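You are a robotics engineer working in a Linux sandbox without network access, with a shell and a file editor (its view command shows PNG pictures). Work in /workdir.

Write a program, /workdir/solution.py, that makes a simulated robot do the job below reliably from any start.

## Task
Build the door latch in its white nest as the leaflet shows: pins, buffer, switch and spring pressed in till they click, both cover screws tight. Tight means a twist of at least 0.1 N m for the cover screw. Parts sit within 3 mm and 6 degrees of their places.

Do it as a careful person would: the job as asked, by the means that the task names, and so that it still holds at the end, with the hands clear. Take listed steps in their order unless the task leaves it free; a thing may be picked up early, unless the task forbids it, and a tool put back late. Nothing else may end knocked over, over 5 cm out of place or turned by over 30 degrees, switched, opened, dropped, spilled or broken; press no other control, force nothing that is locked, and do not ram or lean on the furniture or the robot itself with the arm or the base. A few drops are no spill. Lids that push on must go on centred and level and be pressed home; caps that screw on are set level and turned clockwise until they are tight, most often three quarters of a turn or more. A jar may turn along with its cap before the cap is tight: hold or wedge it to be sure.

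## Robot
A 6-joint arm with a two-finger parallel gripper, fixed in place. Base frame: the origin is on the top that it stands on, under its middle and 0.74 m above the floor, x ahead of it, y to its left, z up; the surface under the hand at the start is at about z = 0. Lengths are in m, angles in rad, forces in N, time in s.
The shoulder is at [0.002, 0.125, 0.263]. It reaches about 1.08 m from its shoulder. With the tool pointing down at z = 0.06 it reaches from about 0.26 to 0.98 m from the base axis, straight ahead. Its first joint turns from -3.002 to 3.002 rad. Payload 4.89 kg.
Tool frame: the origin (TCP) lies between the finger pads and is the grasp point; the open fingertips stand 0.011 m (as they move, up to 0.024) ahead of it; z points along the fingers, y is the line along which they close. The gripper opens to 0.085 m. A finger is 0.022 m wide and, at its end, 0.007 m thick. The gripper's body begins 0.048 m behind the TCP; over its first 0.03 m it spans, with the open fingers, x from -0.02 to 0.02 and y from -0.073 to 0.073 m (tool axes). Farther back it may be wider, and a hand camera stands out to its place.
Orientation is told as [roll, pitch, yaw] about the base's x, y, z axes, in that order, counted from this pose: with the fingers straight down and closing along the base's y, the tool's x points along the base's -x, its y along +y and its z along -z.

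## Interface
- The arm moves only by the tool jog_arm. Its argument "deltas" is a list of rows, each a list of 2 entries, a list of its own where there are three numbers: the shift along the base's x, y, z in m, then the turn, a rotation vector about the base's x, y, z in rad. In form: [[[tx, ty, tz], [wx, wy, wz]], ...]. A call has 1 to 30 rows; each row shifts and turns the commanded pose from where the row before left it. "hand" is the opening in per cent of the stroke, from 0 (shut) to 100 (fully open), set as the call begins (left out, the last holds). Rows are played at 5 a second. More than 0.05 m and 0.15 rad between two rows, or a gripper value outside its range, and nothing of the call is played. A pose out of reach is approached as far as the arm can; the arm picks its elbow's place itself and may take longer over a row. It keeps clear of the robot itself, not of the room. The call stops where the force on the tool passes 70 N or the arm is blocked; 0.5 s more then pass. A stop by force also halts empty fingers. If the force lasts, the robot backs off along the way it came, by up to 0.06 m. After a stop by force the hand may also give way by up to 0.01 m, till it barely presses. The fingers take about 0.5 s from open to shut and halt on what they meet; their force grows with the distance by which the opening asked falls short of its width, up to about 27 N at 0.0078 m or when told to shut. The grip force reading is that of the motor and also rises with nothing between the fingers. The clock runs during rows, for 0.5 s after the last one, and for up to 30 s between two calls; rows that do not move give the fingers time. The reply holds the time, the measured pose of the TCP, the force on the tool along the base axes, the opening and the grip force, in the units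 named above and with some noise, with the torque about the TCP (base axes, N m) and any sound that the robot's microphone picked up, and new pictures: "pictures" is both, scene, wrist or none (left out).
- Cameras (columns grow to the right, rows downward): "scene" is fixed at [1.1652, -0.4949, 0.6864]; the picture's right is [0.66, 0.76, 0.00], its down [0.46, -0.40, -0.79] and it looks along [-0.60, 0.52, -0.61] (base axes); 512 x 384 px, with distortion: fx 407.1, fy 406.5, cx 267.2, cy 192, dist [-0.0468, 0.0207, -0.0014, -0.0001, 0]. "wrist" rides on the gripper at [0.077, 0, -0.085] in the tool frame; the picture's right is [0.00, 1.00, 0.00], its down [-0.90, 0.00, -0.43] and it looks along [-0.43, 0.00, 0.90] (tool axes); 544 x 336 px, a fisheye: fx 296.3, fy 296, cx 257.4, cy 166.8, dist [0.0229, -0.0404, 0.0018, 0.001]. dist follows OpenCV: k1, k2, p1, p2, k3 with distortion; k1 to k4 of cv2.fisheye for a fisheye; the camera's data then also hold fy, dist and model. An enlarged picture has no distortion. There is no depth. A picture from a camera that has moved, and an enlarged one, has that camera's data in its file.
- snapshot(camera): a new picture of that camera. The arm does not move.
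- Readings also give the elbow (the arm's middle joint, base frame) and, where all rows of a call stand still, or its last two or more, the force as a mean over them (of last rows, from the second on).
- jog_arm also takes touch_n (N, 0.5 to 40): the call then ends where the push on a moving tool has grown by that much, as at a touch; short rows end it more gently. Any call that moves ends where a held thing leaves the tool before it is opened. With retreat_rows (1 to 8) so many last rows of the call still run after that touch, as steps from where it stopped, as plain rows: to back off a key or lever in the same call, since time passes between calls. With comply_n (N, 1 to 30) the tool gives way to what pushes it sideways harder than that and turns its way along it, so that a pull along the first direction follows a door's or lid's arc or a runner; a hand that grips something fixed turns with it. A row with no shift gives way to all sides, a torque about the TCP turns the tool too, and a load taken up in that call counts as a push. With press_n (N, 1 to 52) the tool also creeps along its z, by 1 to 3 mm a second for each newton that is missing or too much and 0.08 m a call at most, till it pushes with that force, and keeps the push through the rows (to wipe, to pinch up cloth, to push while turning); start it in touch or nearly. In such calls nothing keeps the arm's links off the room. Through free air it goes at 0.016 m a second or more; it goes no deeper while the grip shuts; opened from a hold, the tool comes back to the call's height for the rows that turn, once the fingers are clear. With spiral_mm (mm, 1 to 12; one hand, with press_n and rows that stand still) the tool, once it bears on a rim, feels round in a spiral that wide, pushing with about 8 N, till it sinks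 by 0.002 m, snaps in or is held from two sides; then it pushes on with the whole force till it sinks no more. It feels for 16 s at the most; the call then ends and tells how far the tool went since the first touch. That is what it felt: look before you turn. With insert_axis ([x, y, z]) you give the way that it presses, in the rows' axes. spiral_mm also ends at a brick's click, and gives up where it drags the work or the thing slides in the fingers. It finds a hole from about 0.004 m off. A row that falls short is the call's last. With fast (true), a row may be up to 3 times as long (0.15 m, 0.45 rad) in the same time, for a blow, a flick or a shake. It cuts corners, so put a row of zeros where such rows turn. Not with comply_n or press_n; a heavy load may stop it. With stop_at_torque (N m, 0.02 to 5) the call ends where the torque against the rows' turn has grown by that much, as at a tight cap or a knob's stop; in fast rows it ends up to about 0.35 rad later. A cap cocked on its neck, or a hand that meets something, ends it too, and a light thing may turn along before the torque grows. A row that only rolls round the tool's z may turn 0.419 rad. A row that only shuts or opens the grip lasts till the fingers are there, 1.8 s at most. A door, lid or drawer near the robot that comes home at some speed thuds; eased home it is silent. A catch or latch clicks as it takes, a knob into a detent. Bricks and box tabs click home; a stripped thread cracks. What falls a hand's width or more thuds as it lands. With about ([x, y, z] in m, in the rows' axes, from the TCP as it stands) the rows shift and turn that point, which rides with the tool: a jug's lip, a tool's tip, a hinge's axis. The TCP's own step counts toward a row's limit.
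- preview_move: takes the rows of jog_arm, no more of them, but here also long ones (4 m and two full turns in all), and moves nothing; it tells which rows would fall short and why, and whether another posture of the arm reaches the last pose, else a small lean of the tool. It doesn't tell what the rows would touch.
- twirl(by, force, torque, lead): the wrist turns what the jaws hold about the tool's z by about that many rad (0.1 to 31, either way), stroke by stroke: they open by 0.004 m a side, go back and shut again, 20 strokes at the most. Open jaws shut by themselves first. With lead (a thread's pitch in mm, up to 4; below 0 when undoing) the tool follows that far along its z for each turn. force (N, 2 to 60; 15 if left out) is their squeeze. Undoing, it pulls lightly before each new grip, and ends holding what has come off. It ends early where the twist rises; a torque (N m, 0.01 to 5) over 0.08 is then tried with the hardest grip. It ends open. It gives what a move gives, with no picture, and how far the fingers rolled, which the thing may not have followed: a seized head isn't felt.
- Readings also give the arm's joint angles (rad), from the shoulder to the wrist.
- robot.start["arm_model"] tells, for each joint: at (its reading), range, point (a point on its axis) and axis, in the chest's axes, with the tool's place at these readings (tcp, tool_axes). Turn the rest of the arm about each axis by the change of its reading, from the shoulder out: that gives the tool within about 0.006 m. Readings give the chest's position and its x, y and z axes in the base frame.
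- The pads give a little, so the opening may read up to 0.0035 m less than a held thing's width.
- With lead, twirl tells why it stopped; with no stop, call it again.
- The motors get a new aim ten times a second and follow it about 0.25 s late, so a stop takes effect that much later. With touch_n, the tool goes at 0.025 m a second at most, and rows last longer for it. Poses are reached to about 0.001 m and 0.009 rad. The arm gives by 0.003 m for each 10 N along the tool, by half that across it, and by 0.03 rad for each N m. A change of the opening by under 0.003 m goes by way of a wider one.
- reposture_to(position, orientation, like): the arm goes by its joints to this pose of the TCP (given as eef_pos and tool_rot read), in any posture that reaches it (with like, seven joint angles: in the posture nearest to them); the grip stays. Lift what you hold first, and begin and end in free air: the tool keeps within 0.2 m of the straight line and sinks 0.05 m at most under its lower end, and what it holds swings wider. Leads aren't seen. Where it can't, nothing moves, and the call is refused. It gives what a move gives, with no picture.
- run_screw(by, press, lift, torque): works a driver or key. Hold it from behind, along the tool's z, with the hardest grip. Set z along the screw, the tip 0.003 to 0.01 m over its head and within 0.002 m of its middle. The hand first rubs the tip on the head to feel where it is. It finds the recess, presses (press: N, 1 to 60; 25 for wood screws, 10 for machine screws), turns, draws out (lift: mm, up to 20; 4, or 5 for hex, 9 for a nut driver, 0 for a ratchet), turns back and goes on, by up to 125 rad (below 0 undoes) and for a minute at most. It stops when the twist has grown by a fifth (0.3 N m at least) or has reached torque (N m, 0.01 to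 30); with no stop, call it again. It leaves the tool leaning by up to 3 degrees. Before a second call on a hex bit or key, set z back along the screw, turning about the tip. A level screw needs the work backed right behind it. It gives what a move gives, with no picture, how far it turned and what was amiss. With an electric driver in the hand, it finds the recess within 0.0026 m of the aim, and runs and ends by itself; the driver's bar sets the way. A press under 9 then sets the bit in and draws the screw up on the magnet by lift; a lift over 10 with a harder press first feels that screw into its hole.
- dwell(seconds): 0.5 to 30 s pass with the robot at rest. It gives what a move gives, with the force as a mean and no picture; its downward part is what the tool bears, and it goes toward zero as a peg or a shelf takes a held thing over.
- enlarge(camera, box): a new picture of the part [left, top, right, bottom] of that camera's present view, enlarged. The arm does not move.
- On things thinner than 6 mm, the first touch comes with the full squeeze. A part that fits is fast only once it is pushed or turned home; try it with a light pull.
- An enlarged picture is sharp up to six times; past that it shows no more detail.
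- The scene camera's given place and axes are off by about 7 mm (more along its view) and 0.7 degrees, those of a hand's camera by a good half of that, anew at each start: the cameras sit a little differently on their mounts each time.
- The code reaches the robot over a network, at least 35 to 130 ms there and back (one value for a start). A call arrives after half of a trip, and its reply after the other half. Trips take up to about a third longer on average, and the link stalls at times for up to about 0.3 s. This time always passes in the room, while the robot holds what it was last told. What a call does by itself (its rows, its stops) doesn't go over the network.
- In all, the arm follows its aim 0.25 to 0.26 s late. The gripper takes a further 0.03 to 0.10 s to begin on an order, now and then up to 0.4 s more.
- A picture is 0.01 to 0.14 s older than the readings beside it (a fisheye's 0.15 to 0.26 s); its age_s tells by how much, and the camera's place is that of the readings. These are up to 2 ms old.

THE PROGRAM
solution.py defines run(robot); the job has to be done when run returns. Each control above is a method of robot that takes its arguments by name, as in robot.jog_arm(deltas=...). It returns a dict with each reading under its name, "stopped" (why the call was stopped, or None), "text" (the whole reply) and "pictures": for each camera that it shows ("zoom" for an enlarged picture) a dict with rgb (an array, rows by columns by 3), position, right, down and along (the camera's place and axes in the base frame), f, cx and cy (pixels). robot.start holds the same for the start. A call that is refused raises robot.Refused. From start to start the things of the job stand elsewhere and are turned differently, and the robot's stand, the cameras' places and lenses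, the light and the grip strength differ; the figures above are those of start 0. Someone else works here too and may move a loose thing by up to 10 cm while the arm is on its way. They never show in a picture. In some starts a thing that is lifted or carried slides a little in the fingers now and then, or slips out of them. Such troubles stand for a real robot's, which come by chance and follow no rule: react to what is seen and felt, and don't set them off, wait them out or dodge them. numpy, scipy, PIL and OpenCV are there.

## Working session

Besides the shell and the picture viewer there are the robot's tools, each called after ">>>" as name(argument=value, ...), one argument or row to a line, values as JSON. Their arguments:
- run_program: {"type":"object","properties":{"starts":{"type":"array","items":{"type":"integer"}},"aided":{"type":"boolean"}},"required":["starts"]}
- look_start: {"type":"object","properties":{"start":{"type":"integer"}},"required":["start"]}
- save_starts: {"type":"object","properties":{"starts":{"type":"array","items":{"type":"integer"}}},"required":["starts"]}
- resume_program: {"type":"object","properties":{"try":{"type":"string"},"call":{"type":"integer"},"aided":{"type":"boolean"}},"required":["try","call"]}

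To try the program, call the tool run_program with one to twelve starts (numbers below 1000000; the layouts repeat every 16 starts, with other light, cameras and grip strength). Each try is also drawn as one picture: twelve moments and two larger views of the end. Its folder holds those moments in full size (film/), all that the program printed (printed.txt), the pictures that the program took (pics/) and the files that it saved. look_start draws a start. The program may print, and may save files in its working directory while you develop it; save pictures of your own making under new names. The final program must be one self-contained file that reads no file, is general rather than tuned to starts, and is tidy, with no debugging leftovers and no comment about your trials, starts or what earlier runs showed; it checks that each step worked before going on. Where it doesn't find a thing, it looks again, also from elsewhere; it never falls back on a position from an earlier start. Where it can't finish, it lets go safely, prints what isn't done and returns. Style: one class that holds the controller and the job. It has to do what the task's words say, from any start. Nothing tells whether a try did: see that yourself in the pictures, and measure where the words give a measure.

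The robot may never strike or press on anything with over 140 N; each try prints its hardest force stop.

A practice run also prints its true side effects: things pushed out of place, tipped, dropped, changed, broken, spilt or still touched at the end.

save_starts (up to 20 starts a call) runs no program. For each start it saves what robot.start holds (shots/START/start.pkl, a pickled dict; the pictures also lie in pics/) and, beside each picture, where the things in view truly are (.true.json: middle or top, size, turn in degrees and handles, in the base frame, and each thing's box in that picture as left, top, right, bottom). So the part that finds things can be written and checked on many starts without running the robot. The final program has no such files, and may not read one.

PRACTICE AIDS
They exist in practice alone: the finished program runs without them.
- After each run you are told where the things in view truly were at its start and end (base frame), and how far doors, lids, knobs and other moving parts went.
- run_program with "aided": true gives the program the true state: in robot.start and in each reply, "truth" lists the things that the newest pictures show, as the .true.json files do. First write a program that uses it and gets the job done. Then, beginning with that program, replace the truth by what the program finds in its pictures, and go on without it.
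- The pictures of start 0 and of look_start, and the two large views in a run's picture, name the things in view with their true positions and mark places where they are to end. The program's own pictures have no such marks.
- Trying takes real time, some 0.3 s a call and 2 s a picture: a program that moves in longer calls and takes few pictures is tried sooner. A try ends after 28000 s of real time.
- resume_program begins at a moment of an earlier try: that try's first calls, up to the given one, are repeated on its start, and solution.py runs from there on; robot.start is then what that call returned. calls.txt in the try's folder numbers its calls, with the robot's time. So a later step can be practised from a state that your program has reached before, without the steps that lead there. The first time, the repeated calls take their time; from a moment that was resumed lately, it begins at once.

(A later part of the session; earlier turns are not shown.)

```bash
cd /workdir && sed -n 400,800p src/ctrl.py
```

```text
                    taken.append(drawn_edges(view, thing.shape, thing.where, 3.5))
                else:
                    taken.append(silhouette(view, thing.shape, thing.where, 3 + MARGINS.get(thing.kind, 0)))
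            view.free = 1 - np.any(taken, 0).astype(np.float32)

    def floors(self, centre, reach=5):
        """The heights of the surfaces that a thing near this point may lie on."""
        points = plan_grid(pose(centre), reach, reach, reach / 2).reshape(-1, 3)
        levels = np.zeros(len(points))
        for thing in [*self.fixed.values(), *self.built]:
            if thing.kind not in ("leaflet", "stand"):
                levels = np.maximum(levels, thing.where[2, 3] + top_of(thing.shape, apply(inv(thing.where), points)))
        heights, counts = np.unique(levels.round(1), return_counts=True)
        return heights[counts > 2] if counts.max() > 2 else heights[:1]

    def shown_at(self, view, pixel):
        """About where a small thing at this pixel is."""
        return on_plane(view, pixel, 10 + self.floors(on_plane(view, pixel, 25))[0])

    def colour_share(self, kind, views, where):
        """How well the colour at a pose suits a kind of part."""
        shares = []
        for view in views:
            tone = view.tone[silhouette(view, self.shapes[kind], where, 0)][None]
            if tone.size:
                if kind in HUES:
                    shares.append(min(3 * likeness(tone, HUES[kind]).mean(), 1))
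                else:
                    grey = np.interp(np.linalg.norm(tone[..., 1:], axis=2), (0.12, 0.22), (1, 0))
                    shade = {"buffer": (1, 0), "claw": (1, 0.7), "pin": (0.6, 1), "screw": (0.6, 1)}.get(kind, (1, 1))
                    shares.append((grey * np.interp(tone[..., 0], (-0.7, -0.4), shade)).mean())
        return np.mean(shares) if shares else 0.0

    def supports(self):
        """The things that a part can lie on, as (shape, pose)."""
        things = [thing for thing in self.fixed.values() if thing.kind in ("nest", "tray")] + self.built
        return [(thing.shape, thing.where) for thing in things]

    def best_fit(self, kind, poses, views, slack=ON_TABLE):
        """The best of the fits that begin at these poses, as a thing."""
        shape, others = self.shapes[kind], self.supports()
        reaches = (3, 2.5) * (slack == LEANING) + (2, 1.5, 1, 0.7, 0.5)
        fits = [fit(shape, where, views, slack, reaches, others=others) for where in poses]
        for item in fits:
            buried = lowest(shape, item.where) < -2 or any(overlap(shape, item.where, *other) > 0.2 for other in others)
            item.agreement *= not buried
            item.evidence += 5 * (item.where[2, 2] > 0.95) - 200 * buried
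        best = max(fits, key=lambda item: item.evidence)
        thing = self.thing(kind, best.where, best.agreement * min(1, 0.4 + self.colour_share(kind, views, best.where)))
        thing.evidence = best.evidence
        thing.sure = thing.agreement > 0.52 and any(np.linalg.norm((view.cam - best.where)[:3, 3]) < 300 for view in views)
        return thing

    def at_all_heights(self, kind, where, view):
        """The poses that look like this one from a camera, from the table up to the top of what is near."""
        shape = self.shapes[kind]
        middle = apply(where, shape.middle)
        top, ray = self.floors(middle, shape.radius + 5)[-1], view.cam[:3, 3] - middle
        return [shifted(where, (height - lowest(shape, where)) * ray / ray[2]) for height in np.arange(0, 1.3 * top + 1, 5)]

    def likeliest(self, kind, poses, views):
        """The best fit of a part that lies level; near other things, where that fits badly, of one that leans."""
        thing = self.best_fit(kind, poses, views)
        raised = self.at_all_heights(kind, thing.where, views[0])
        if thing.agreement < 0.7 and len(raised) > 1 and len(views) > 1:
            leaning = self.best_fit(kind, raised + poses, views, LEANING)
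            thing = leaning if leaning.agreement > thing.agreement + 0.1 else thing
        return thing

    def matches(self, kind, rests, views, centre):
        """Poses near a point in which a part that lies in one of these ways suits the pictures, the best first."""
        shape, poses = self.shapes[kind], []
        step = max(float(np.clip(1.6 / pixels_per_mm(views[0], centre), 0.4, 0.8)), shape.radius / 28)
        for rest in rests:
            count = 1 if shape.round and abs(rest[2, 2]) > 0.99 else max(24, int(shape.radius))
            found = match(shape, spun(rest, count), views, centre, shape.radius * 0.8, step)
            poses += [(score * (1.2 if rest[2, 2] > 0.97 else 1), where) for score, where in found[:2]]
        return [where for _, where in sorted(poses, key=lambda item: -item[0])]

    def recognise(self, kind, views, centre):
        """The likeliest pose of a part near a point."""
        rests = [shifted(rest, floor * UP) for floor in self.floors(centre) for rest in self.rests[kind]]
        sockets = [where for where in self.sockets(kind) if np.linalg.norm(where[:2, 3] - centre[:2]) < 10]
        return self.likeliest(kind, self.matches(kind, rests, views, centre)[:6] + sockets, views)

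    def reconsider(self, thing, views):
        """A part that fits badly, or its better fit in some other way in which it may have come to lean."""
        kind, shape, centre = thing.kind, thing.shape, apply(thing.where, thing.shape.middle)
        rests = [shifted(rest, self.floors(centre)[0] * UP) for rest in tumbled_poses(shape)]
        self.mask(views, [other for other in self.known() if other is not thing])
        poses = []
        for view in views:
            rough = [fit(shape, where, [view], LEANING, (3, 2, 1.5, 1))
                     for where in self.matches(kind, rests, [view], centre)[:40]]
            for item in sorted(rough, key=lambda item: -item.evidence)[:6]:
                poses += self.at_all_heights(kind, item.where, view)
        best = self.best_fit(kind, poses, views, LEANING)
        turns = [(roll, 0, 0) for roll in np.radians(range(0, 360, 30))] + [(0, np.pi, 0), (0, 0, np.pi)]
        for _ in range(2):
            best = self.best_fit(kind, [best.where @ turned(np.eye(4), turn, shape.centre) for turn in turns], views, LEANING)
        if best.agreement < 0.8:
            poses = [shaken(shape, start.where, views, shape.hull, self.supports()).where for start in (best, thing)]
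            best = self.best_fit(kind, poses + [best.where], views, LEANING)
        return best if best.agreement > thing.agreement + (0.04 if remoteness(best.where, thing.where) > 25 else 0.1) else thing

    def sockets(self, kind):
        """The poses in which a round part can stand in a hole of the tray."""
        if "tray" not in self.fixed or kind not in SHANKS:
            return []
        radius, length = SHANKS[kind]
        holes = [(x, y, TRAY_TOP) for x, y, bore in TRAY_HOLES if bore > radius]
        holes += [(*p, BUSH_TOP) for p in BUSHES if kind == "screw"]
        return [self.fixed["tray"].where @ flat(x, y, top - length) for x, y, top in holes]

    def covering(self, views, point, margin):
        """The views that show a point, and all within `margin` mm of it."""
        return [view for view in views
                if in_picture(view, project(view, point), margin * pixels_per_mm(view, point))
                and sample(view.open, project(view, point)[None, None])[0, 0] > 0.5]

    def update(self, views, wanted):
        """Brings the list of loose parts up to date with these pictures; the wanted kinds are sought all over them."""
        self.mask(views, [thing for thing in self.fixed.values() if thing.kind not in ("nest", "tray")])
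        for view in views:
            view.tone, view.open = tones(view, self.grey), view.free
        spots, kept = [], []
        for thing in self.loose:
            middle = apply(thing.where, thing.shape.middle)
            seeing = self.covering(views, middle, 0.6 * thing.shape.radius)
            if not seeing:
                kept.append(thing)
            elif thing.kind in SHANKS:
                spots.append((0.059, middle))
            elif thing.kind in FACES:
                kept += [t for t in [self.likeliest(thing.kind, [thing.where], seeing)] if t.agreement > 0.5]
        self.loose = kept
        missing = [step.kind for step in STEPS[len(self.built):]]
        for kind in missing:
            for spot, kinds in ((self.spot_large, FACES), (self.spot_coloured, (*HUES, "claw"))):
                if kind in kinds and (kind in wanted or kind in SMALL) and all(thing.kind != kind for thing in self.loose):
                    self.mask(views, self.known())
                    spot(kind, views)
        self.mask(views, self.known())
        spots += [(strength, self.shown_at(view, pixel)) for view in views for strength, pixel in busy_spots(view)]
        spots += [(0.05, where[:3, 3]) for where in self.sockets("screw")]
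        thorough = any(kind in wanted for kind in SHANKS)
        self.spot_grey([spot for spot in spots if thorough or spot[0] > 0.055], [k for k in SHANKS if k in missing], views)

    def spot_coloured(self, kind, views):
        """Looks for a part where the pictures have most of its colour, which for the claw is black."""
        spots, radius = [], self.shapes[kind].radius
        for view in views:
            scale = pixels_per_mm(view, on_plane(view, np.array(view.rgb.shape[1::-1]) / 2, 0))
            colour = (likeness(view.tone, HUES[kind]) * view.open if kind in HUES
                      else np.interp(view.tone[..., 0], (-0.8, -0.3), (1, 0)) * view.free)
            fine, coarse = (cv2.GaussianBlur(colour.astype(np.float32), (0, 0), share * radius * scale) for share in (0.2, 0.8))
            _, peak, _, pixel = cv2.minMaxLoc(fine - coarse)
            if peak > 0.16:
                spots.append((peak, self.shown_at(view, pixel)))
        for _, centre in sorted(spots, key=lambda spot: -spot[0])[:3]:
            seeing = self.covering(views, centre, 5)
            thing = seeing and self.recognise(kind, seeing, centre)
            if thing and thing.agreement > 0.3:
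                self.loose.append(thing)
                return

    def spot_large(self, kind, views):
        """Looks for a large part, right side up, all over the pictures: on the table and at the height of the frame."""
        shape, found = self.shapes[kind], []
        for view, floor in itertools.product(views, (0, NEST_TOP + PLATE) if self.built else (0,)):
            centre = on_plane(view, np.array(view.rgb.shape[1::-1]) / 2, floor)
            span = 0.6 * len(view.rgb) / pixels_per_mm(view, centre)
            poses = spun(flat(0, 0, floor), int(shape.radius * 1.4))
            score, where = match(shape, poses, [view], centre, span, 1.8, floor + FACES[kind])[0]
            if floor < self.floors(apply(where, shape.middle), shape.radius)[-1] + 12:
                found.append((score, where))
        fits = [self.likeliest(kind, [where], seeing) for _, where in sorted(found, key=lambda item: -item[0])[:4]
                for seeing in [self.covering(views, apply(where, shape.middle), 0)] if seeing]
        self.loose += sorted((thing for thing in fits if thing.agreement > 0.45), key=lambda thing: -thing.agreement)[:1]

    def spot_grey(self, spots, kinds, views):
        """Tries these kinds of part at each (strength, place); a strong spot is kept even if they fit it badly."""
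        tried = []
        for strength, centre in sorted(spots, key=lambda spot: -spot[0]):
            seeing = self.covering(views, centre, 5)
            if not seeing or len(tried) > 30 or any(np.linalg.norm((centre - other)[:2]) < 5 for other in tried):
                continue
            if any(np.linalg.norm((apply(thing.where, thing.shape.cloud) - centre)[:, :2], axis=1).min() < 4
                   for thing in self.loose):
                continue
            tried.append(centre)
            found = [self.recognise(kind, seeing, centre) for kind in kinds
                     if self.colour_share(kind, seeing, flat(*centre[:2])) > 0.3]
            found = [thing for thing in found if thing.sure or thing.agreement > (0.3 if strength > 0.06 else 0.6)]
            if found:
                thing = max(found, key=lambda item: item.evidence)
                if all(overlap(thing.shape, thing.where, other.shape, other.where) < 0.1 for other in self.loose):
                    self.loose.append(thing)

    def survey(self):
        """Finds the nest, the furniture and the parts."""
        scene, top = self.find_nest()
        views = [top] + self.overview(WHOLE_TABLE)
        self.grey = table_colour(views)
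        self.find_furniture(views + [scene])
        self.calibrate([top])
        for view in views:
            self.remount(view)
        self.find_furniture(views + [scene])
        self.find_block()
        self.update(views, GRIPS)

    def search(self, kind, near, effort):
        """Looks for a part that has gone: round the place where it was, on the nest, then ever farther over the table."""
        views = []
        if effort < 2:
            centre = apply(self.fixed["nest"].where, (0, 0, NEST_TOP)) if effort else near
            for distance, margin in ((260, 100), (260, 100)) if effort else ((440, 160), (290, 115)):
                if self.go_to_see(centre, distance, (0.2, 0.05, 0.4, 0.65), avoid=views, rise=0.15):
                    views.append(self.look([centre], margin))
        else:
            xs, ys = ((-330, -110, 110, 330), (110, -140)) if effort < 4 else ((-440, -220, 0, 220, 440), (190, -30, -250))
            views = self.overview([(x * (-1) ** row, y) for row, y in enumerate(ys) for x in xs])
        self.update(views, [kind])

    def find(self, kind, doubt):
        """A loose part of this kind, seen from close by; a fit that agrees less than `doubt` is thought over."""
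        effort, near, earlier = 0, None, []
        if self.lost is not None:
            self.loose.append(self.thing(kind, self.lost, 3))
            self.lost = None
        for _ in range(16):
            options = [thing for thing in self.loose if thing.kind == kind
                       or {kind, thing.kind} == {"pin", "screw"} and not thing.sure]
            if not options:
                effort = max(effort, near is None)
                if effort == 5:
                    break
                self.search(kind, near, effort)
                effort += 1
                continue
            guess = max(options, key=lambda thing: thing.agreement + thing.sure + 0.3 * (thing.kind == kind))
            centre, radius, views = apply(guess.where, guess.shape.middle), guess.shape.radius, []
            plain = kind in FACES and 0.65 < guess.agreement <= 1 and self.floors(centre, radius)[-1] == 0
            for _ in range(1 if plain else 2):
                if self.go_to_see(centre, 175 + radius, avoid=views + earlier):
                    views.append(self.look([centre], radius + (20 if guess.agreement < 3 else 35)))
            self.loose = [thing for thing in self.loose if views or thing is not guess]
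            self.update(views, [kind])
            earlier = views
            if (guess.kind == kind and not guess.shape.round and all(thing.kind != kind for thing in self.loose)
                    and self.colour_share(kind, views, guess.where) > 0.5):
                self.loose.append(self.thing(kind, guess.where, 0))
            here = [thing for thing in self.loose
                    if np.linalg.norm((apply(thing.where, thing.shape.middle) - centre)[:2]) < 15]
            for thing in here:
                if thing.kind == kind and thing.agreement < doubt and not thing.shape.round:
                    vars(thing).update(vars(self.reconsider(thing, views)))
                if thing.kind == kind and thing.sure:
                    return thing
            self.loose = [thing for thing in self.loose if thing.sure or not any(thing is other for other in here)]
            near = centre if guess.kind == kind and (near is None or guess.agreement > 0.55) else near
        raise Unfinished(f"no {kind} was found")

    # ----- taking and carrying -----

    def plan(self, part, targets, options, short=0.0):
        """The best of these holds with which the part can be picked up and brought to one of the target poses.

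        Where the fingers have no room there, they may stop `short` above it."""
        spins = spun(np.eye(4), 24 if part.shape.round else 1)
        own = np.column_stack([part.shape.cloud, np.zeros(len(part.shape.cloud))])
        best = Bag(cost=np.inf)
        rooms = {}

        def hazard(tool, boxes):
            key = tuple((apply(tool, (0, 0, 15))[:2] / 25).round())
            if key not in rooms:
                rooms[key] = self.obstacles(part, np.array(key) * 25)
            return self.hazard(tool, boxes, rooms[key]) + 3 * sum(remoteness(tool, bad) < 30 for bad in self.failures)

        for hold in options:
            if hold.cost > best.cost - 1:
                break
            tools = [tool for tool in (part.where @ spin @ hold.tool for spin in spins)
                     if tool[2, 2] < -0.3 and abs(tool[2, 1]) < 0.4]
            if not tools:
                continue
            local = np.column_stack([apply(inv(hold.tool), own[:, :3]), own[:, 3]])
            local[:, 1] = np.abs(local[:, 1])
            if any(box_gap(local, low, high + 0.6 * UP) < 0.6 for low, high, _ in hand_boxes(hold.width + 2, hold.width + 6)):
                continue
            cost, spare, pick = min(((hazard(tool, hand_boxes(hold.width, hold.width + spare)) + (spare < 9) * 0.6, spare, tool)
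                                     for tool in tools for spare in (9, 5)), key=lambda item: item[0])
            if hold.cost + cost < best.cost:
                boxes = hand_boxes(hold.width, hold.width + hold.spare)
                more, target = min(((hazard(shifted(target, height * UP) @ hold.tool, boxes) + 1.5 * (height > 0), target)
                                    for target in targets for height in {0, short}), key=lambda item: item[0])
                if hold.cost + cost + more < best.cost:
                    best = Bag(cost=hold.cost + cost + more, hold=hold, pick=pick, opening=hold.width + spare, target=target)
        return best if best.cost < np.inf else None

    def pick(self, part, plan):
        """Takes a last look at the part, grips it and lifts it; True if it is in the hand."""
        self.opening = plan.opening
        self.failures.append(plan.pick)
        if not self.travel(self.raised(shifted(plan.pick, 42 * UP), 0)):
            return False
        seen = self.best_fit(part.kind, [part.where], [self.look(apply(part.where, part.shape.hull))], (1, 1, *ON_TABLE[2:]))
        if seen.agreement < 0.45:
            return False
        grasp = seen.where @ inv(part.where) @ plan.pick
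        if part.shape.round and abs(part.where[2, 2]) > 0.99:
            grasp = shifted(plan.pick, (seen.where - part.where)[:3, 3])
        if not (self.move(shifted(grasp, 28 * UP), 2) and self.close_on(part.kind, grasp, plan.hold)):
            self.rise()
            return False
        self.failures.pop()
        self.loose = [thing for thing in self.loose if thing is not part]
        self.rise(36)
        return True

    def close_on(self, kind, grasp, hold):
        """Lowers the open fingers round a thing and shuts them; True if they hold something of the right width."""
        opening = self.opening
        if not (self.feel(grasp, 4, 5) and self.move(grasp, (0.6, 0.6, 0.45))):
            if (self.tool - grasp)[2, 3] > 1.3:
                return False
            self.jog([shifted(self.tool, 1.5 * UP)], settle=2)
        if hold.width > 5:
            self.set_opening(hold.width - 1.5)
        self.set_opening(0)
        if self.width < 2 or abs(self.width - hold.width) > hold.slack:
            self.set_opening(opening)
            return False
        miss = (inv(self.tool) @ grasp)[:3, 3] * (1, 0, 1)
        self.held = Bag(kind=kind, shape=self.shapes[kind], where=shifted(inv(hold.tool), miss), width=hold.width,
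                        spare=hold.spare, origin=grasp @ inv(hold.tool), meant=inv(hold.tool))
        return True

    def look_at_hold(self, gauged=False):
        """Finds how the thing sits in the fingers, in which it may have swung or, unless just `gauged`, slid.

        A picture hardly shows the depth of a small thing, so each trial slides it one way only, and is doubted."""
        held = self.held
        shape, large = held.shape, held.kind not in SMALL
        view = self.look(apply(self.tool @ held.where, shape.points), 10)
        pads, swings = (0, 0, tip_reach(held.width) - 5), np.array((0, -1, 1, -2, 2)) * min(0.14, 5 / shape.radius)
        down = np.arctan2(-self.tool[2, 0], -self.tool[2, 2])
        slides = [(0.1, np.pi / 2, 0)]
        if not gauged:
            slides += [(0.1, down, length) for length in (0, 3, -3, 6, 9, 12)]
            slides += [(0.25, down + np.pi / 2, length) for length in (3, -3, 6, -6, 9, -9)]
        best = Bag(score=-1, agreement=0)
        for (doubt, way, length), swing in [((0, np.pi / 2, 0), 0), *itertools.product(slides, swings)]:
            axes = pose(turn=(0, way, 0))
            guess = shifted(turned(held.where, (0, swing, 0), pads), length * axes[:3, 2])
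            slack = (1.5 if large and length else 0.17, 0.5, 1.5, 0.015, 0.04, 0.015)
            found = fit(shape, view.tool @ guess, [view], slack, (2,) * bool(doubt) + REACHES[1:], view.tool @ axes)
            across = np.linalg.norm(np.cross(axes[:3, 2], unit(self.mount[:3, 3] - pads)))
            found.score = found.agreement - doubt * (0.4 if large else max(1, 0.5 / (across + 0.01)))
            best = max(best, found, key=lambda item: item.score)
            if best.agreement > 0.85:
                break
        if best.agreement < 0.55 and held.kind in FACES:
            drooping = shaken(shape, view.tool @ held.where, [view], [apply(inv(held.where), pads)])
            best = max(best, drooping, key=lambda item: item.agreement)
        if best.agreement > 0.4:
            held.where = inv(view.tool) @ best.where
        return best.agreement

    def carrying(self, target, height):
        """The tool's pose that holds the thing this high over its target."""
        return shifted(target, height * UP) @ inv(self.held.where)

    def height_over(self, target):
        return (self.tool @ self.held.where)[2, 3] - target[2, 3]

    def release(self):
        """Lets go and draws the hand up."""
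        opening, self.lost, self.held = self.width + self.held.spare, self.tool @ self.held.where, None
        self.set_opening(opening)
        self.rise()

    def set_down(self, targets):
        """Sets the held part down at the handiest of these poses on the table, or else on whatever is under it."""
        obstacles, boxes = self.obstacles(), hand_boxes(self.width, self.width + self.held.spare)
        for target in sorted(targets, key=lambda where: self.hazard(self.carrying(where, 2), boxes, obstacles))[:3]:
            if self.travel(self.carrying(target, 20)):
                break
        self.feel(shifted(self.tool, -(lowest(self.held.shape, self.tool @ self.held.where) + 6) * UP), 3)
        self.release()

    def free_spot(self, part=None):
        """A place on the table in easy reach, with room all round, and beyond it for a leaning hand."""
        spots = plan_grid(self.fixed["nest"].where @ flat(0, -30), 270, 180, 30).reshape(-1, 3)
        taken = self.obstacles(part)
        room = cKDTree(taken.fine[:, :2]).query(spots[:, :2])[0]
        beyond = cKDTree(taken.tall[:, :2]).query((spots + 200 * unit(spots))[:, :2])[0]
        return spots[np.argmax(np.minimum(room, 110) + np.minimum(beyond, 170) - np.abs(np.linalg.norm(spots, axis=1) - 480) / 6)]
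```

```bash
cd /workdir && sed -n 800,1160p src/ctrl.py
```

```text
    def laid_out(self, shape, attitude, spot):
        """Poses in which a shape, turned like this, touches the table at a spot; if it lies, its foot is to the robot."""
        poses = [shifted(where, (*(spot - apply(where, shape.middle))[:2], -lowest(shape, where)))
                 for where in spun(attitude, 12)]
        return [where for where in poses if abs(where[2, 2]) > 0.9 or abs(wrap(heading(where[:3, 2]) - heading(spot))) < 0.6]

    def put_aside(self):
        """Sets the held part down in the open, as it lay before."""
        self.rise()
        self.set_down(self.laid_out(self.held.shape, self.held.origin, self.free_spot()))

    def restage(self, part):
        """Moves a part that cannot go to its place as it lies into the open, and sets it as upright as can be."""
        spot, shape = self.free_spot(part), part.shape
        least = part.where[2, 2] + (0.1 if np.linalg.norm(apply(part.where, shape.middle) - spot) < 50 else -0.3)
        ways = [(rest, holds(part.kind)) for rest in self.rests[part.kind][shape.round:]
                if rest[2, 2] > least and not 0.35 < rest[2, 2] < 0.95]
        if part.kind in FACES and part.where[2, 2] < -0.7:
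            axes = [part.where[:3, :3] @ (np.cos(angle), np.sin(angle), 0) * (1, 1, 0)
                    for grip in GRIPS[part.kind] if grip.foot for angle in grip.angles]
            ways = [(pose(turn=angle * unit(axis)) @ part.where, holds(part.kind)) for angle in (2, 1.8) for axis in axes] + ways
        if least > part.where[2, 2]:
            axis = unit(np.cross(part.where[:3, 2] + 0.01 * part.where[:3, 1], UP))
            ways += [(pose(turn=angle * axis) @ part.where, rough_holds(part)) for angle in (1.5, 1.1)]
        for attitude, options in ways + [(part.where, rough_holds(part))]:
            targets = [where @ spin for where in self.laid_out(shape, attitude, spot)
                       for spin in spun(np.eye(4), 4 if shape.round else 1)]
            plan = self.plan(part, targets, options)
            if plan:
                if self.pick(part, plan):
                    self.set_down([plan.target])
                return
        raise Unfinished(f"the {part.kind} cannot be gripped where it lies")

    # ----- building -----

    def lower(self, step, target):
        """Carries the held part over its place and presses it down gently; True if its guide has taken it."""
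        for _ in range(3):
            if not self.travel(self.carrying(target, step.entry + 14)):
                return False
            self.look_at_hold()
            lean = angle_between((self.tool @ self.held.where)[:3, 2], UP)
            if lean > 0.25 or not -1.25 < self.width - self.held.width < 2.5:
                return False
            tolerance = 0.4 if step.kind in SMALL else 0.9
            if self.move(self.carrying(target, step.entry + 2.5), (tolerance, tolerance, 1.2)):
                self.press(step.push, 3 + int(step.entry / 3))
                if not self.clicked and self.height_over(target) > step.taken:
                    self.press(7, 3, spiral_mm=2.5)
                if self.clicked or self.height_over(target) < step.taken:
                    return True
            self.rise(step.entry + 14 - self.height_over(target))
        return False

    def free_turn(self, target):
        """The longest clockwise turn that the hand is free to give the held thing: its first pose and its angle."""
        obstacles = self.obstacles(near=target[:3, 3])
        boxes = hand_boxes(self.held.width, self.held.width + self.held.spare)
        spins = [target @ spin for spin in spun(np.eye(4), 24)][::-1]
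        free = [self.clearance(self.carrying(spin, 0), boxes, obstacles) > 0.4 for spin in spins]
        runs = [list(itertools.takewhile(lambda k: free[k % 24], range(first, first + 19))) for first in range(24)]
        run = max(runs, key=len) or [23]
        return spins[run[0]], np.radians(15) * (len(run) - 1)

    def helix(self, start, angle, step, lead=0.0):
        """The tool's poses as the held thing turns clockwise about its own foot, and sinks by `lead` in a turn.

        The steps are shorter for a leaning hand, which the whole arm must swing round."""
        foot, step = (start @ self.held.where)[:3, 3], step / (1 + 4 * angle_between(start[:3, 2], -UP))
        return [shifted(turned(start, -part * UP, foot), -part / (2 * np.pi) * lead * UP)
                for part in np.linspace(0, angle, int(abs(angle) / step) + 2)[1:]]

    def press_home(self, part, step):
        """Presses on a part with the fingertips; gives how far it stands above its place."""
        self.opening = step.straddle
        boxes = hand_boxes(step.straddle, step.straddle)
        top = apply(part.where, step.top) + tip_reach(step.straddle) * UP
        obstacles = self.obstacles(part, top)
        tool = max((shifted(spin, top) for spin in spun(FINGERS_DOWN, 24)),
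                   key=lambda tool: min(self.clearance(tool, boxes, obstacles), 3) - np.linalg.norm(rotvec(tool @ inv(self.tool))) / 9)
        if not self.travel(shifted(tool, 32 * UP)):
            return np.inf
        self.move(shifted(tool, 14 * UP))
        self.feel(shifted(tool, -3 * UP), 4)
        self.press(15 if step.clicks else 6, 6)
        excess = self.tool[2, 3] - tool[2, 3]
        self.rise()
        return excess

    def inspect(self, kind, target, heights):
        """Looks for a part on its guide, at about these heights over its place; gives its pose, or None."""
        shape, others = self.shapes[kind], [(thing.shape, thing.where) for thing in self.built]
        guesses = [shifted(target, height * UP) @ flat(0, 0, 0, turn)
                   for height in heights for turn in ((0,) if shape.round else (0, 0.1, -0.1))]
        views = [self.look(apply(target, shape.hull), 10)]
        while True:
            fits = [fit(shape, where, views, (0.5, 0.5, 1, 0.02, 0.02, 1e-3 if shape.round else 0.06), others=others)
                    for where in guesses]
            found = max(fits, key=lambda item: item.agreement + 0.04 * (item is fits[0]))
            off = inv(target) @ found.where
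            seen = found.agreement > 0.5 and np.linalg.norm(off[:2, 3]) < 2.5
            if seen and abs(heading(off[:3, 0])) < 0.04 or len(views) == 3 or not self.go_to_see(
                    apply(target, shape.middle), 175 + shape.radius, (0.35, 0.1), avoid=views):
                return found.where if seen else None
            views.append(self.look(apply(target, shape.hull), 10))

    def sits(self, step, target, home):
        """Checks a part that has been let go at its place, and presses it home unless it is known to be there."""
        part = self.thing(step.kind, target)
        for presses in range(3):
            where = self.inspect(step.kind, target, (0,) if home else np.arange(0, step.taken + 4, 2))
            if where is None and not (step.clicks and self.clicked):
                return False
            self.lost = target if where is None else where
            turn = 0 if part.shape.round else heading((inv(target) @ self.lost)[:3, 0])
            if abs(turn) > np.radians(5) and not self.clicked:
                return False
            if home or step.kind == "screw":
                part.where, self.lost = target @ flat(0, 0, 0, turn), None
                self.built.append(part)
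                return True
            home = presses < 2 and (abs(self.press_home(part, step)) < (0.7 if step.clicks else 1.2) or self.clicked)
        return False

    def set_in(self, step, target):
        """Sets the held part into its place and makes sure that it sits; True if it does."""
        self.clicked = False
        target, span = self.free_turn(target) if step.kind == "screw" else (target, 0)
        try:
            if not self.lower(step, target):
                self.put_aside()
                return False
            if span:
                self.jog(self.helix(self.tool, span, 0.145), 2, press_n=3, insert_axis=DOWN)
            elif step.clicks and step.kind != "switch" and not self.clicked:
                self.press(10)
                if not self.clicked:
                    self.press(10, 3, spiral_mm=2.5)
            home = self.clicked if step.clicks else self.height_over(target) < 1
            self.release()
        except Slipped as slip:
            if np.linalg.norm((slip.args[0] - target[:3, 3])[:2]) > 25:
                raise
            self.rise()
            home, self.lost = self.clicked, target
        return self.sits(step, shifted(target, -span / (2 * np.pi) * PITCH * UP), home)

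    def install(self, step):
        """Does one step of the leaflet, and begins it again wherever the part gets away."""
        seat = self.fixed["nest"].where @ flat(0, 0, NEST_TOP) @ step.seat
        if step.kind == "lever":
            seat[:3, :3] = self.built[-1].where[:3, :3]
        options = switch_holds() if step.kind == "switch" else [hold for hold in holds(step.kind) if hold.tool[2, 2] < 0]
        self.failures = []
        for attempt in range(12):
            part = self.find(step.kind, 0.8 if attempt else 0.66)
            plan = self.plan(part, [seat @ spin for spin in spun(np.eye(4), 24 if part.shape.round else 1)], options, step.short)
            try:
                if plan is None:
                    self.restage(part)
                elif self.pick(part, plan):
                    if self.set_in(step, plan.target):
                        return
                    self.failures.append(plan.target @ plan.hold.tool)
            except Slipped as slip:
                self.rise()
                self.search(step.kind, slip.args[0], 0)
        raise Unfinished(f"the {step.kind} would not go in")

    # ----- the screwdriver -----

    def fit_block(self, views, centre):
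        """The best fit of the screwdriver's block near a point."""
        block, driver, fits = self.shapes["block"], self.shapes["driver"], []
        for _, where in match(block, spun(np.eye(4), 120)[:60], views, centre, 75, 2, BLOCK_TOP)[:4]:
            standing = views[-1].tool @ self.held.where if self.held else where @ flat(0, 0, TIP_IN_BLOCK)
            fits.append(fit(block, where, views, (4, 4, 1e-3, 1e-5, 1e-5, 0.05), (5, 4, 3, 2, 1.5, 1, 1),
                            others=[(driver, standing)]))
        return max(fits, key=lambda item: item.agreement)

    def find_block(self):
        """Finds the screwdriver's block from close by; True if it did."""
        for _ in range(1 if self.held else 3):
            stand, views = self.fixed.get("tool"), []
            for aside in ((170, -170) if self.held else (0, 0)) if stand else ():
                if self.go_to_see(apply(stand.where, (0, 0, 60)), 380, (0.6, 0.4, 0.8), avoid=views, aside=aside):
                    views.append(self.look(apply(stand.where, self.shapes["block"].hull), 40))
            found = views and self.fit_block(views, stand.where[:3, 3])
            if found and found.agreement > 0.55:
                stand.where = found.where
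                return True
            if not self.held:
                scene = make_view(self.robot.snapshot(camera="scene")["pictures"]["scene"])
                self.find_furniture(self.overview(WHOLE_TABLE) + [scene])
        return False

    def take_driver(self):
        """Draws the screwdriver out of its block."""
        for _ in range(4):
            if not self.find_block():
                raise Unfinished("the screwdriver was not found")
            rest = self.fixed["tool"].where @ flat(0, 0, TIP_IN_BLOCK)
            obstacles = self.obstacles(self.fixed["tool"], rest[:3, 3])
            cost, hold = min(((hold.cost + sum(self.hazard(shifted(rest, height * UP) @ hold.tool, hand_boxes(42, 66), obstacles)
                                               for height in (0, 72)), hold) for hold in driver_holds()), key=lambda item: item[0])
            if cost == np.inf:
                break
            self.opening = hold.width + 22
            grasp = rest @ hold.tool
            with contextlib.suppress(Slipped):
                if self.travel(shifted(grasp, 70 * UP)) and self.close_on("driver", grasp, hold):
                    self.held.spare = 20
                    self.jog(self.line(self.tool, shifted(self.tool, 70 * UP), 9), 2)
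                    self.rise(15)
                    self.fixed["tool"].shape = self.shapes["block"]
                    return
            self.rise(70)
        raise Unfinished("the screwdriver could not be taken")

    def return_driver(self):
        """Stands the screwdriver in its block again."""
        for attempt in range(4):
            if attempt:
                self.find_block()
            block = self.fixed["tool"].where @ flat(0, 0, TIP_IN_BLOCK)
            rest = max((block @ spin for spin in spun(np.eye(4), 2)), key=lambda where: where[:3, 0] @ self.held.origin[:3, 0])
            if not self.travel(self.raised(self.carrying(rest, BLOCK_TOP + 15), 0)):
                continue
            self.look_at_hold()
            self.move(self.carrying(rest, BLOCK_TOP), (1, 1, 2))
            stands = not self.feel(self.carrying(rest, -6), 5, 5)
            if self.height_over(rest) > 20:
                self.press(7, 3, spiral_mm=6)
                stands = not self.feel(self.carrying(rest, -6), 5, 5)
            if stands and -3.5 < self.height_over(rest) < 20:
                self.release()
                self.rise(30)
                self.fixed["tool"].shape = self.shapes["tool"]
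                return
            self.rise(BLOCK_TOP + 15 - self.height_over(rest))
        raise Unfinished("the screwdriver would not go back into its block")

    def gauge_tip(self, spot):
        """Finds where the bit's tip is, by a touch on a flat place and a look."""
        if not self.travel(self.carrying(spot, 30)):
            raise Unfinished("the screwdriver could not be brought to the latch")
        self.look_at_hold()
        self.feel(self.carrying(spot, -12), 3)
        self.press(5, 3)
        self.held.where = inv(self.tool) @ shifted(self.tool @ self.held.where, -self.height_over(spot) * UP)
        self.rise(24)
        self.look_at_hold(gauged=True)

    def twist(self):
        """The torque, in N m, with which the screw holds against the bit."""
        lever = (self.tool @ self.held.where - self.tool)[:3, 3] / 1000
        return self.reply["torque"][2] - np.cross(lever, self.force)[2]

    def swept(self, first):
        """How far the held thing has turned clockwise from a pose."""
        return (0.3 - heading((inv(first) @ self.tool @ self.held.where)[:3, 0])) % (2 * np.pi) - 0.3

    def engage(self, first, level):
        """Sets the bit into the screw's recess, where its tip should come to `level`; gives the height that it has."""
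        for attempt, offset in enumerate((0, 0, 2, -2, 0)):
            self.move(self.carrying(first @ flat(offset, 0), level + RECESS + 2.5), (0.7, 0.7, 1.5))
            self.press(7, 4)
            if attempt == 4 and self.height_over(first) > level + 1.4:
                self.press(7, 3, spiral_mm=2.5)
            height = self.height_over(first)
            if height < level + 1.4:
                break
            self.rise(22)
            self.look_at_hold()
        return height

    def stroke(self, first, span):
        """Turns the screw that the bit bears on till `span` past its first pose; True once it is tight."""
        if self.jog(self.helix(self.tool, span, 0.3, PITCH), fast=True, stop_at_torque=0.1):
            return False
        for _ in range(int((span + 0.1 - self.swept(first)) / 0.14)):
            self.jog(self.helix(self.tool, 0.14, 0.145), 3, press_n=12, insert_axis=DOWN)
            if self.twist() > TIGHT:
                return True
        return False

    def drive(self, screw):
        """Runs a screw down with the bit, stroke by stroke of the wrist, till it is tight with its head on the cover."""
        latch = self.fixed["nest"].where @ flat(0, 0, NEST_TOP)
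        head = flat(*screw.where[:2, 3], latch[2, 3] + HEAD_TOP)
        inward = 16 * unit((latch - head)[:3, 3] @ latch[:3, 0] * latch[:3, 0])
        level = apply(screw.where, (0, 0, 16))[2] - head[2, 3] - RECESS
        for _ in range(7):
            if self.sagging():
                self.return_driver()
                self.take_driver()
            first, span = self.free_turn(head)
            span = (span + 0.01) // (np.pi / 2) * np.pi / 2
            if not span:
                break
            self.gauge_tip(shifted(first, inward + (COVER_TOP - HEAD_TOP) * UP))
            for count in range(int(60 / span)):
                height = self.engage(first, level)
                if not max(level - 1.4 if count else -9, -RECESS - 1.2) < height < level + 1.4:
                    level += (height > level and not count) * 1.0
                    break
                level = max(height - span / (2 * np.pi) * PITCH, -RECESS)
                tight = self.stroke(first, span)
                if tight and height < 2 - RECESS:
                    screw.where = shifted(head, -16 * UP)
                    self.rise(30)
                    return
                if tight or self.sagging():
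                    break
                lifted = shifted(self.tool, 8 * UP)
                self.jog([lifted] * 2 + self.helix(lifted, -self.swept(first), 0.4), 1, fast=True)
            self.rise(30)
        raise Unfinished("a screw could not be tightened")

    def sagging(self):
        """Whether the screwdriver has slid so far in the fingers that it should be gripped anew."""
        return (self.held.where - self.held.meant)[2, 3] > 16

    def tighten_screws(self):
        self.take_driver()
        try:
            for screw in self.built[-2:]:
                self.drive(screw)
            self.return_driver()
        except Slipped:
            raise Unfinished("the screwdriver slipped out of the hand") from None

    # ----- the job -----

    def finish(self):
        """Puts away whatever is in the hand and draws the arm clear."""
        with contextlib.suppress(Slipped):
            if self.held and self.held.kind == "driver":
                self.rise()
                self.return_driver()
            elif self.held:
                self.put_aside()
        self.rise(60)

    def build(self):
        jobs = [("finding the parts", self.survey),
                *[(f"setting in the {step.kind}", functools.partial(self.install, step)) for step in STEPS],
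                ("tightening the screws", self.tighten_screws), ("clearing away", self.finish)]
        while jobs:
            try:
                jobs[0][1]()
            except (Unfinished, self.robot.Refused) as trouble:
                print(f"Stopped, as {trouble}. Not done: {', '.join(name for name, _ in jobs)}.")
                with contextlib.suppress(Unfinished, self.robot.Refused):
                    self.finish()
                return
            jobs.pop(0)
        print("The latch is built and both screws are tight.")
```

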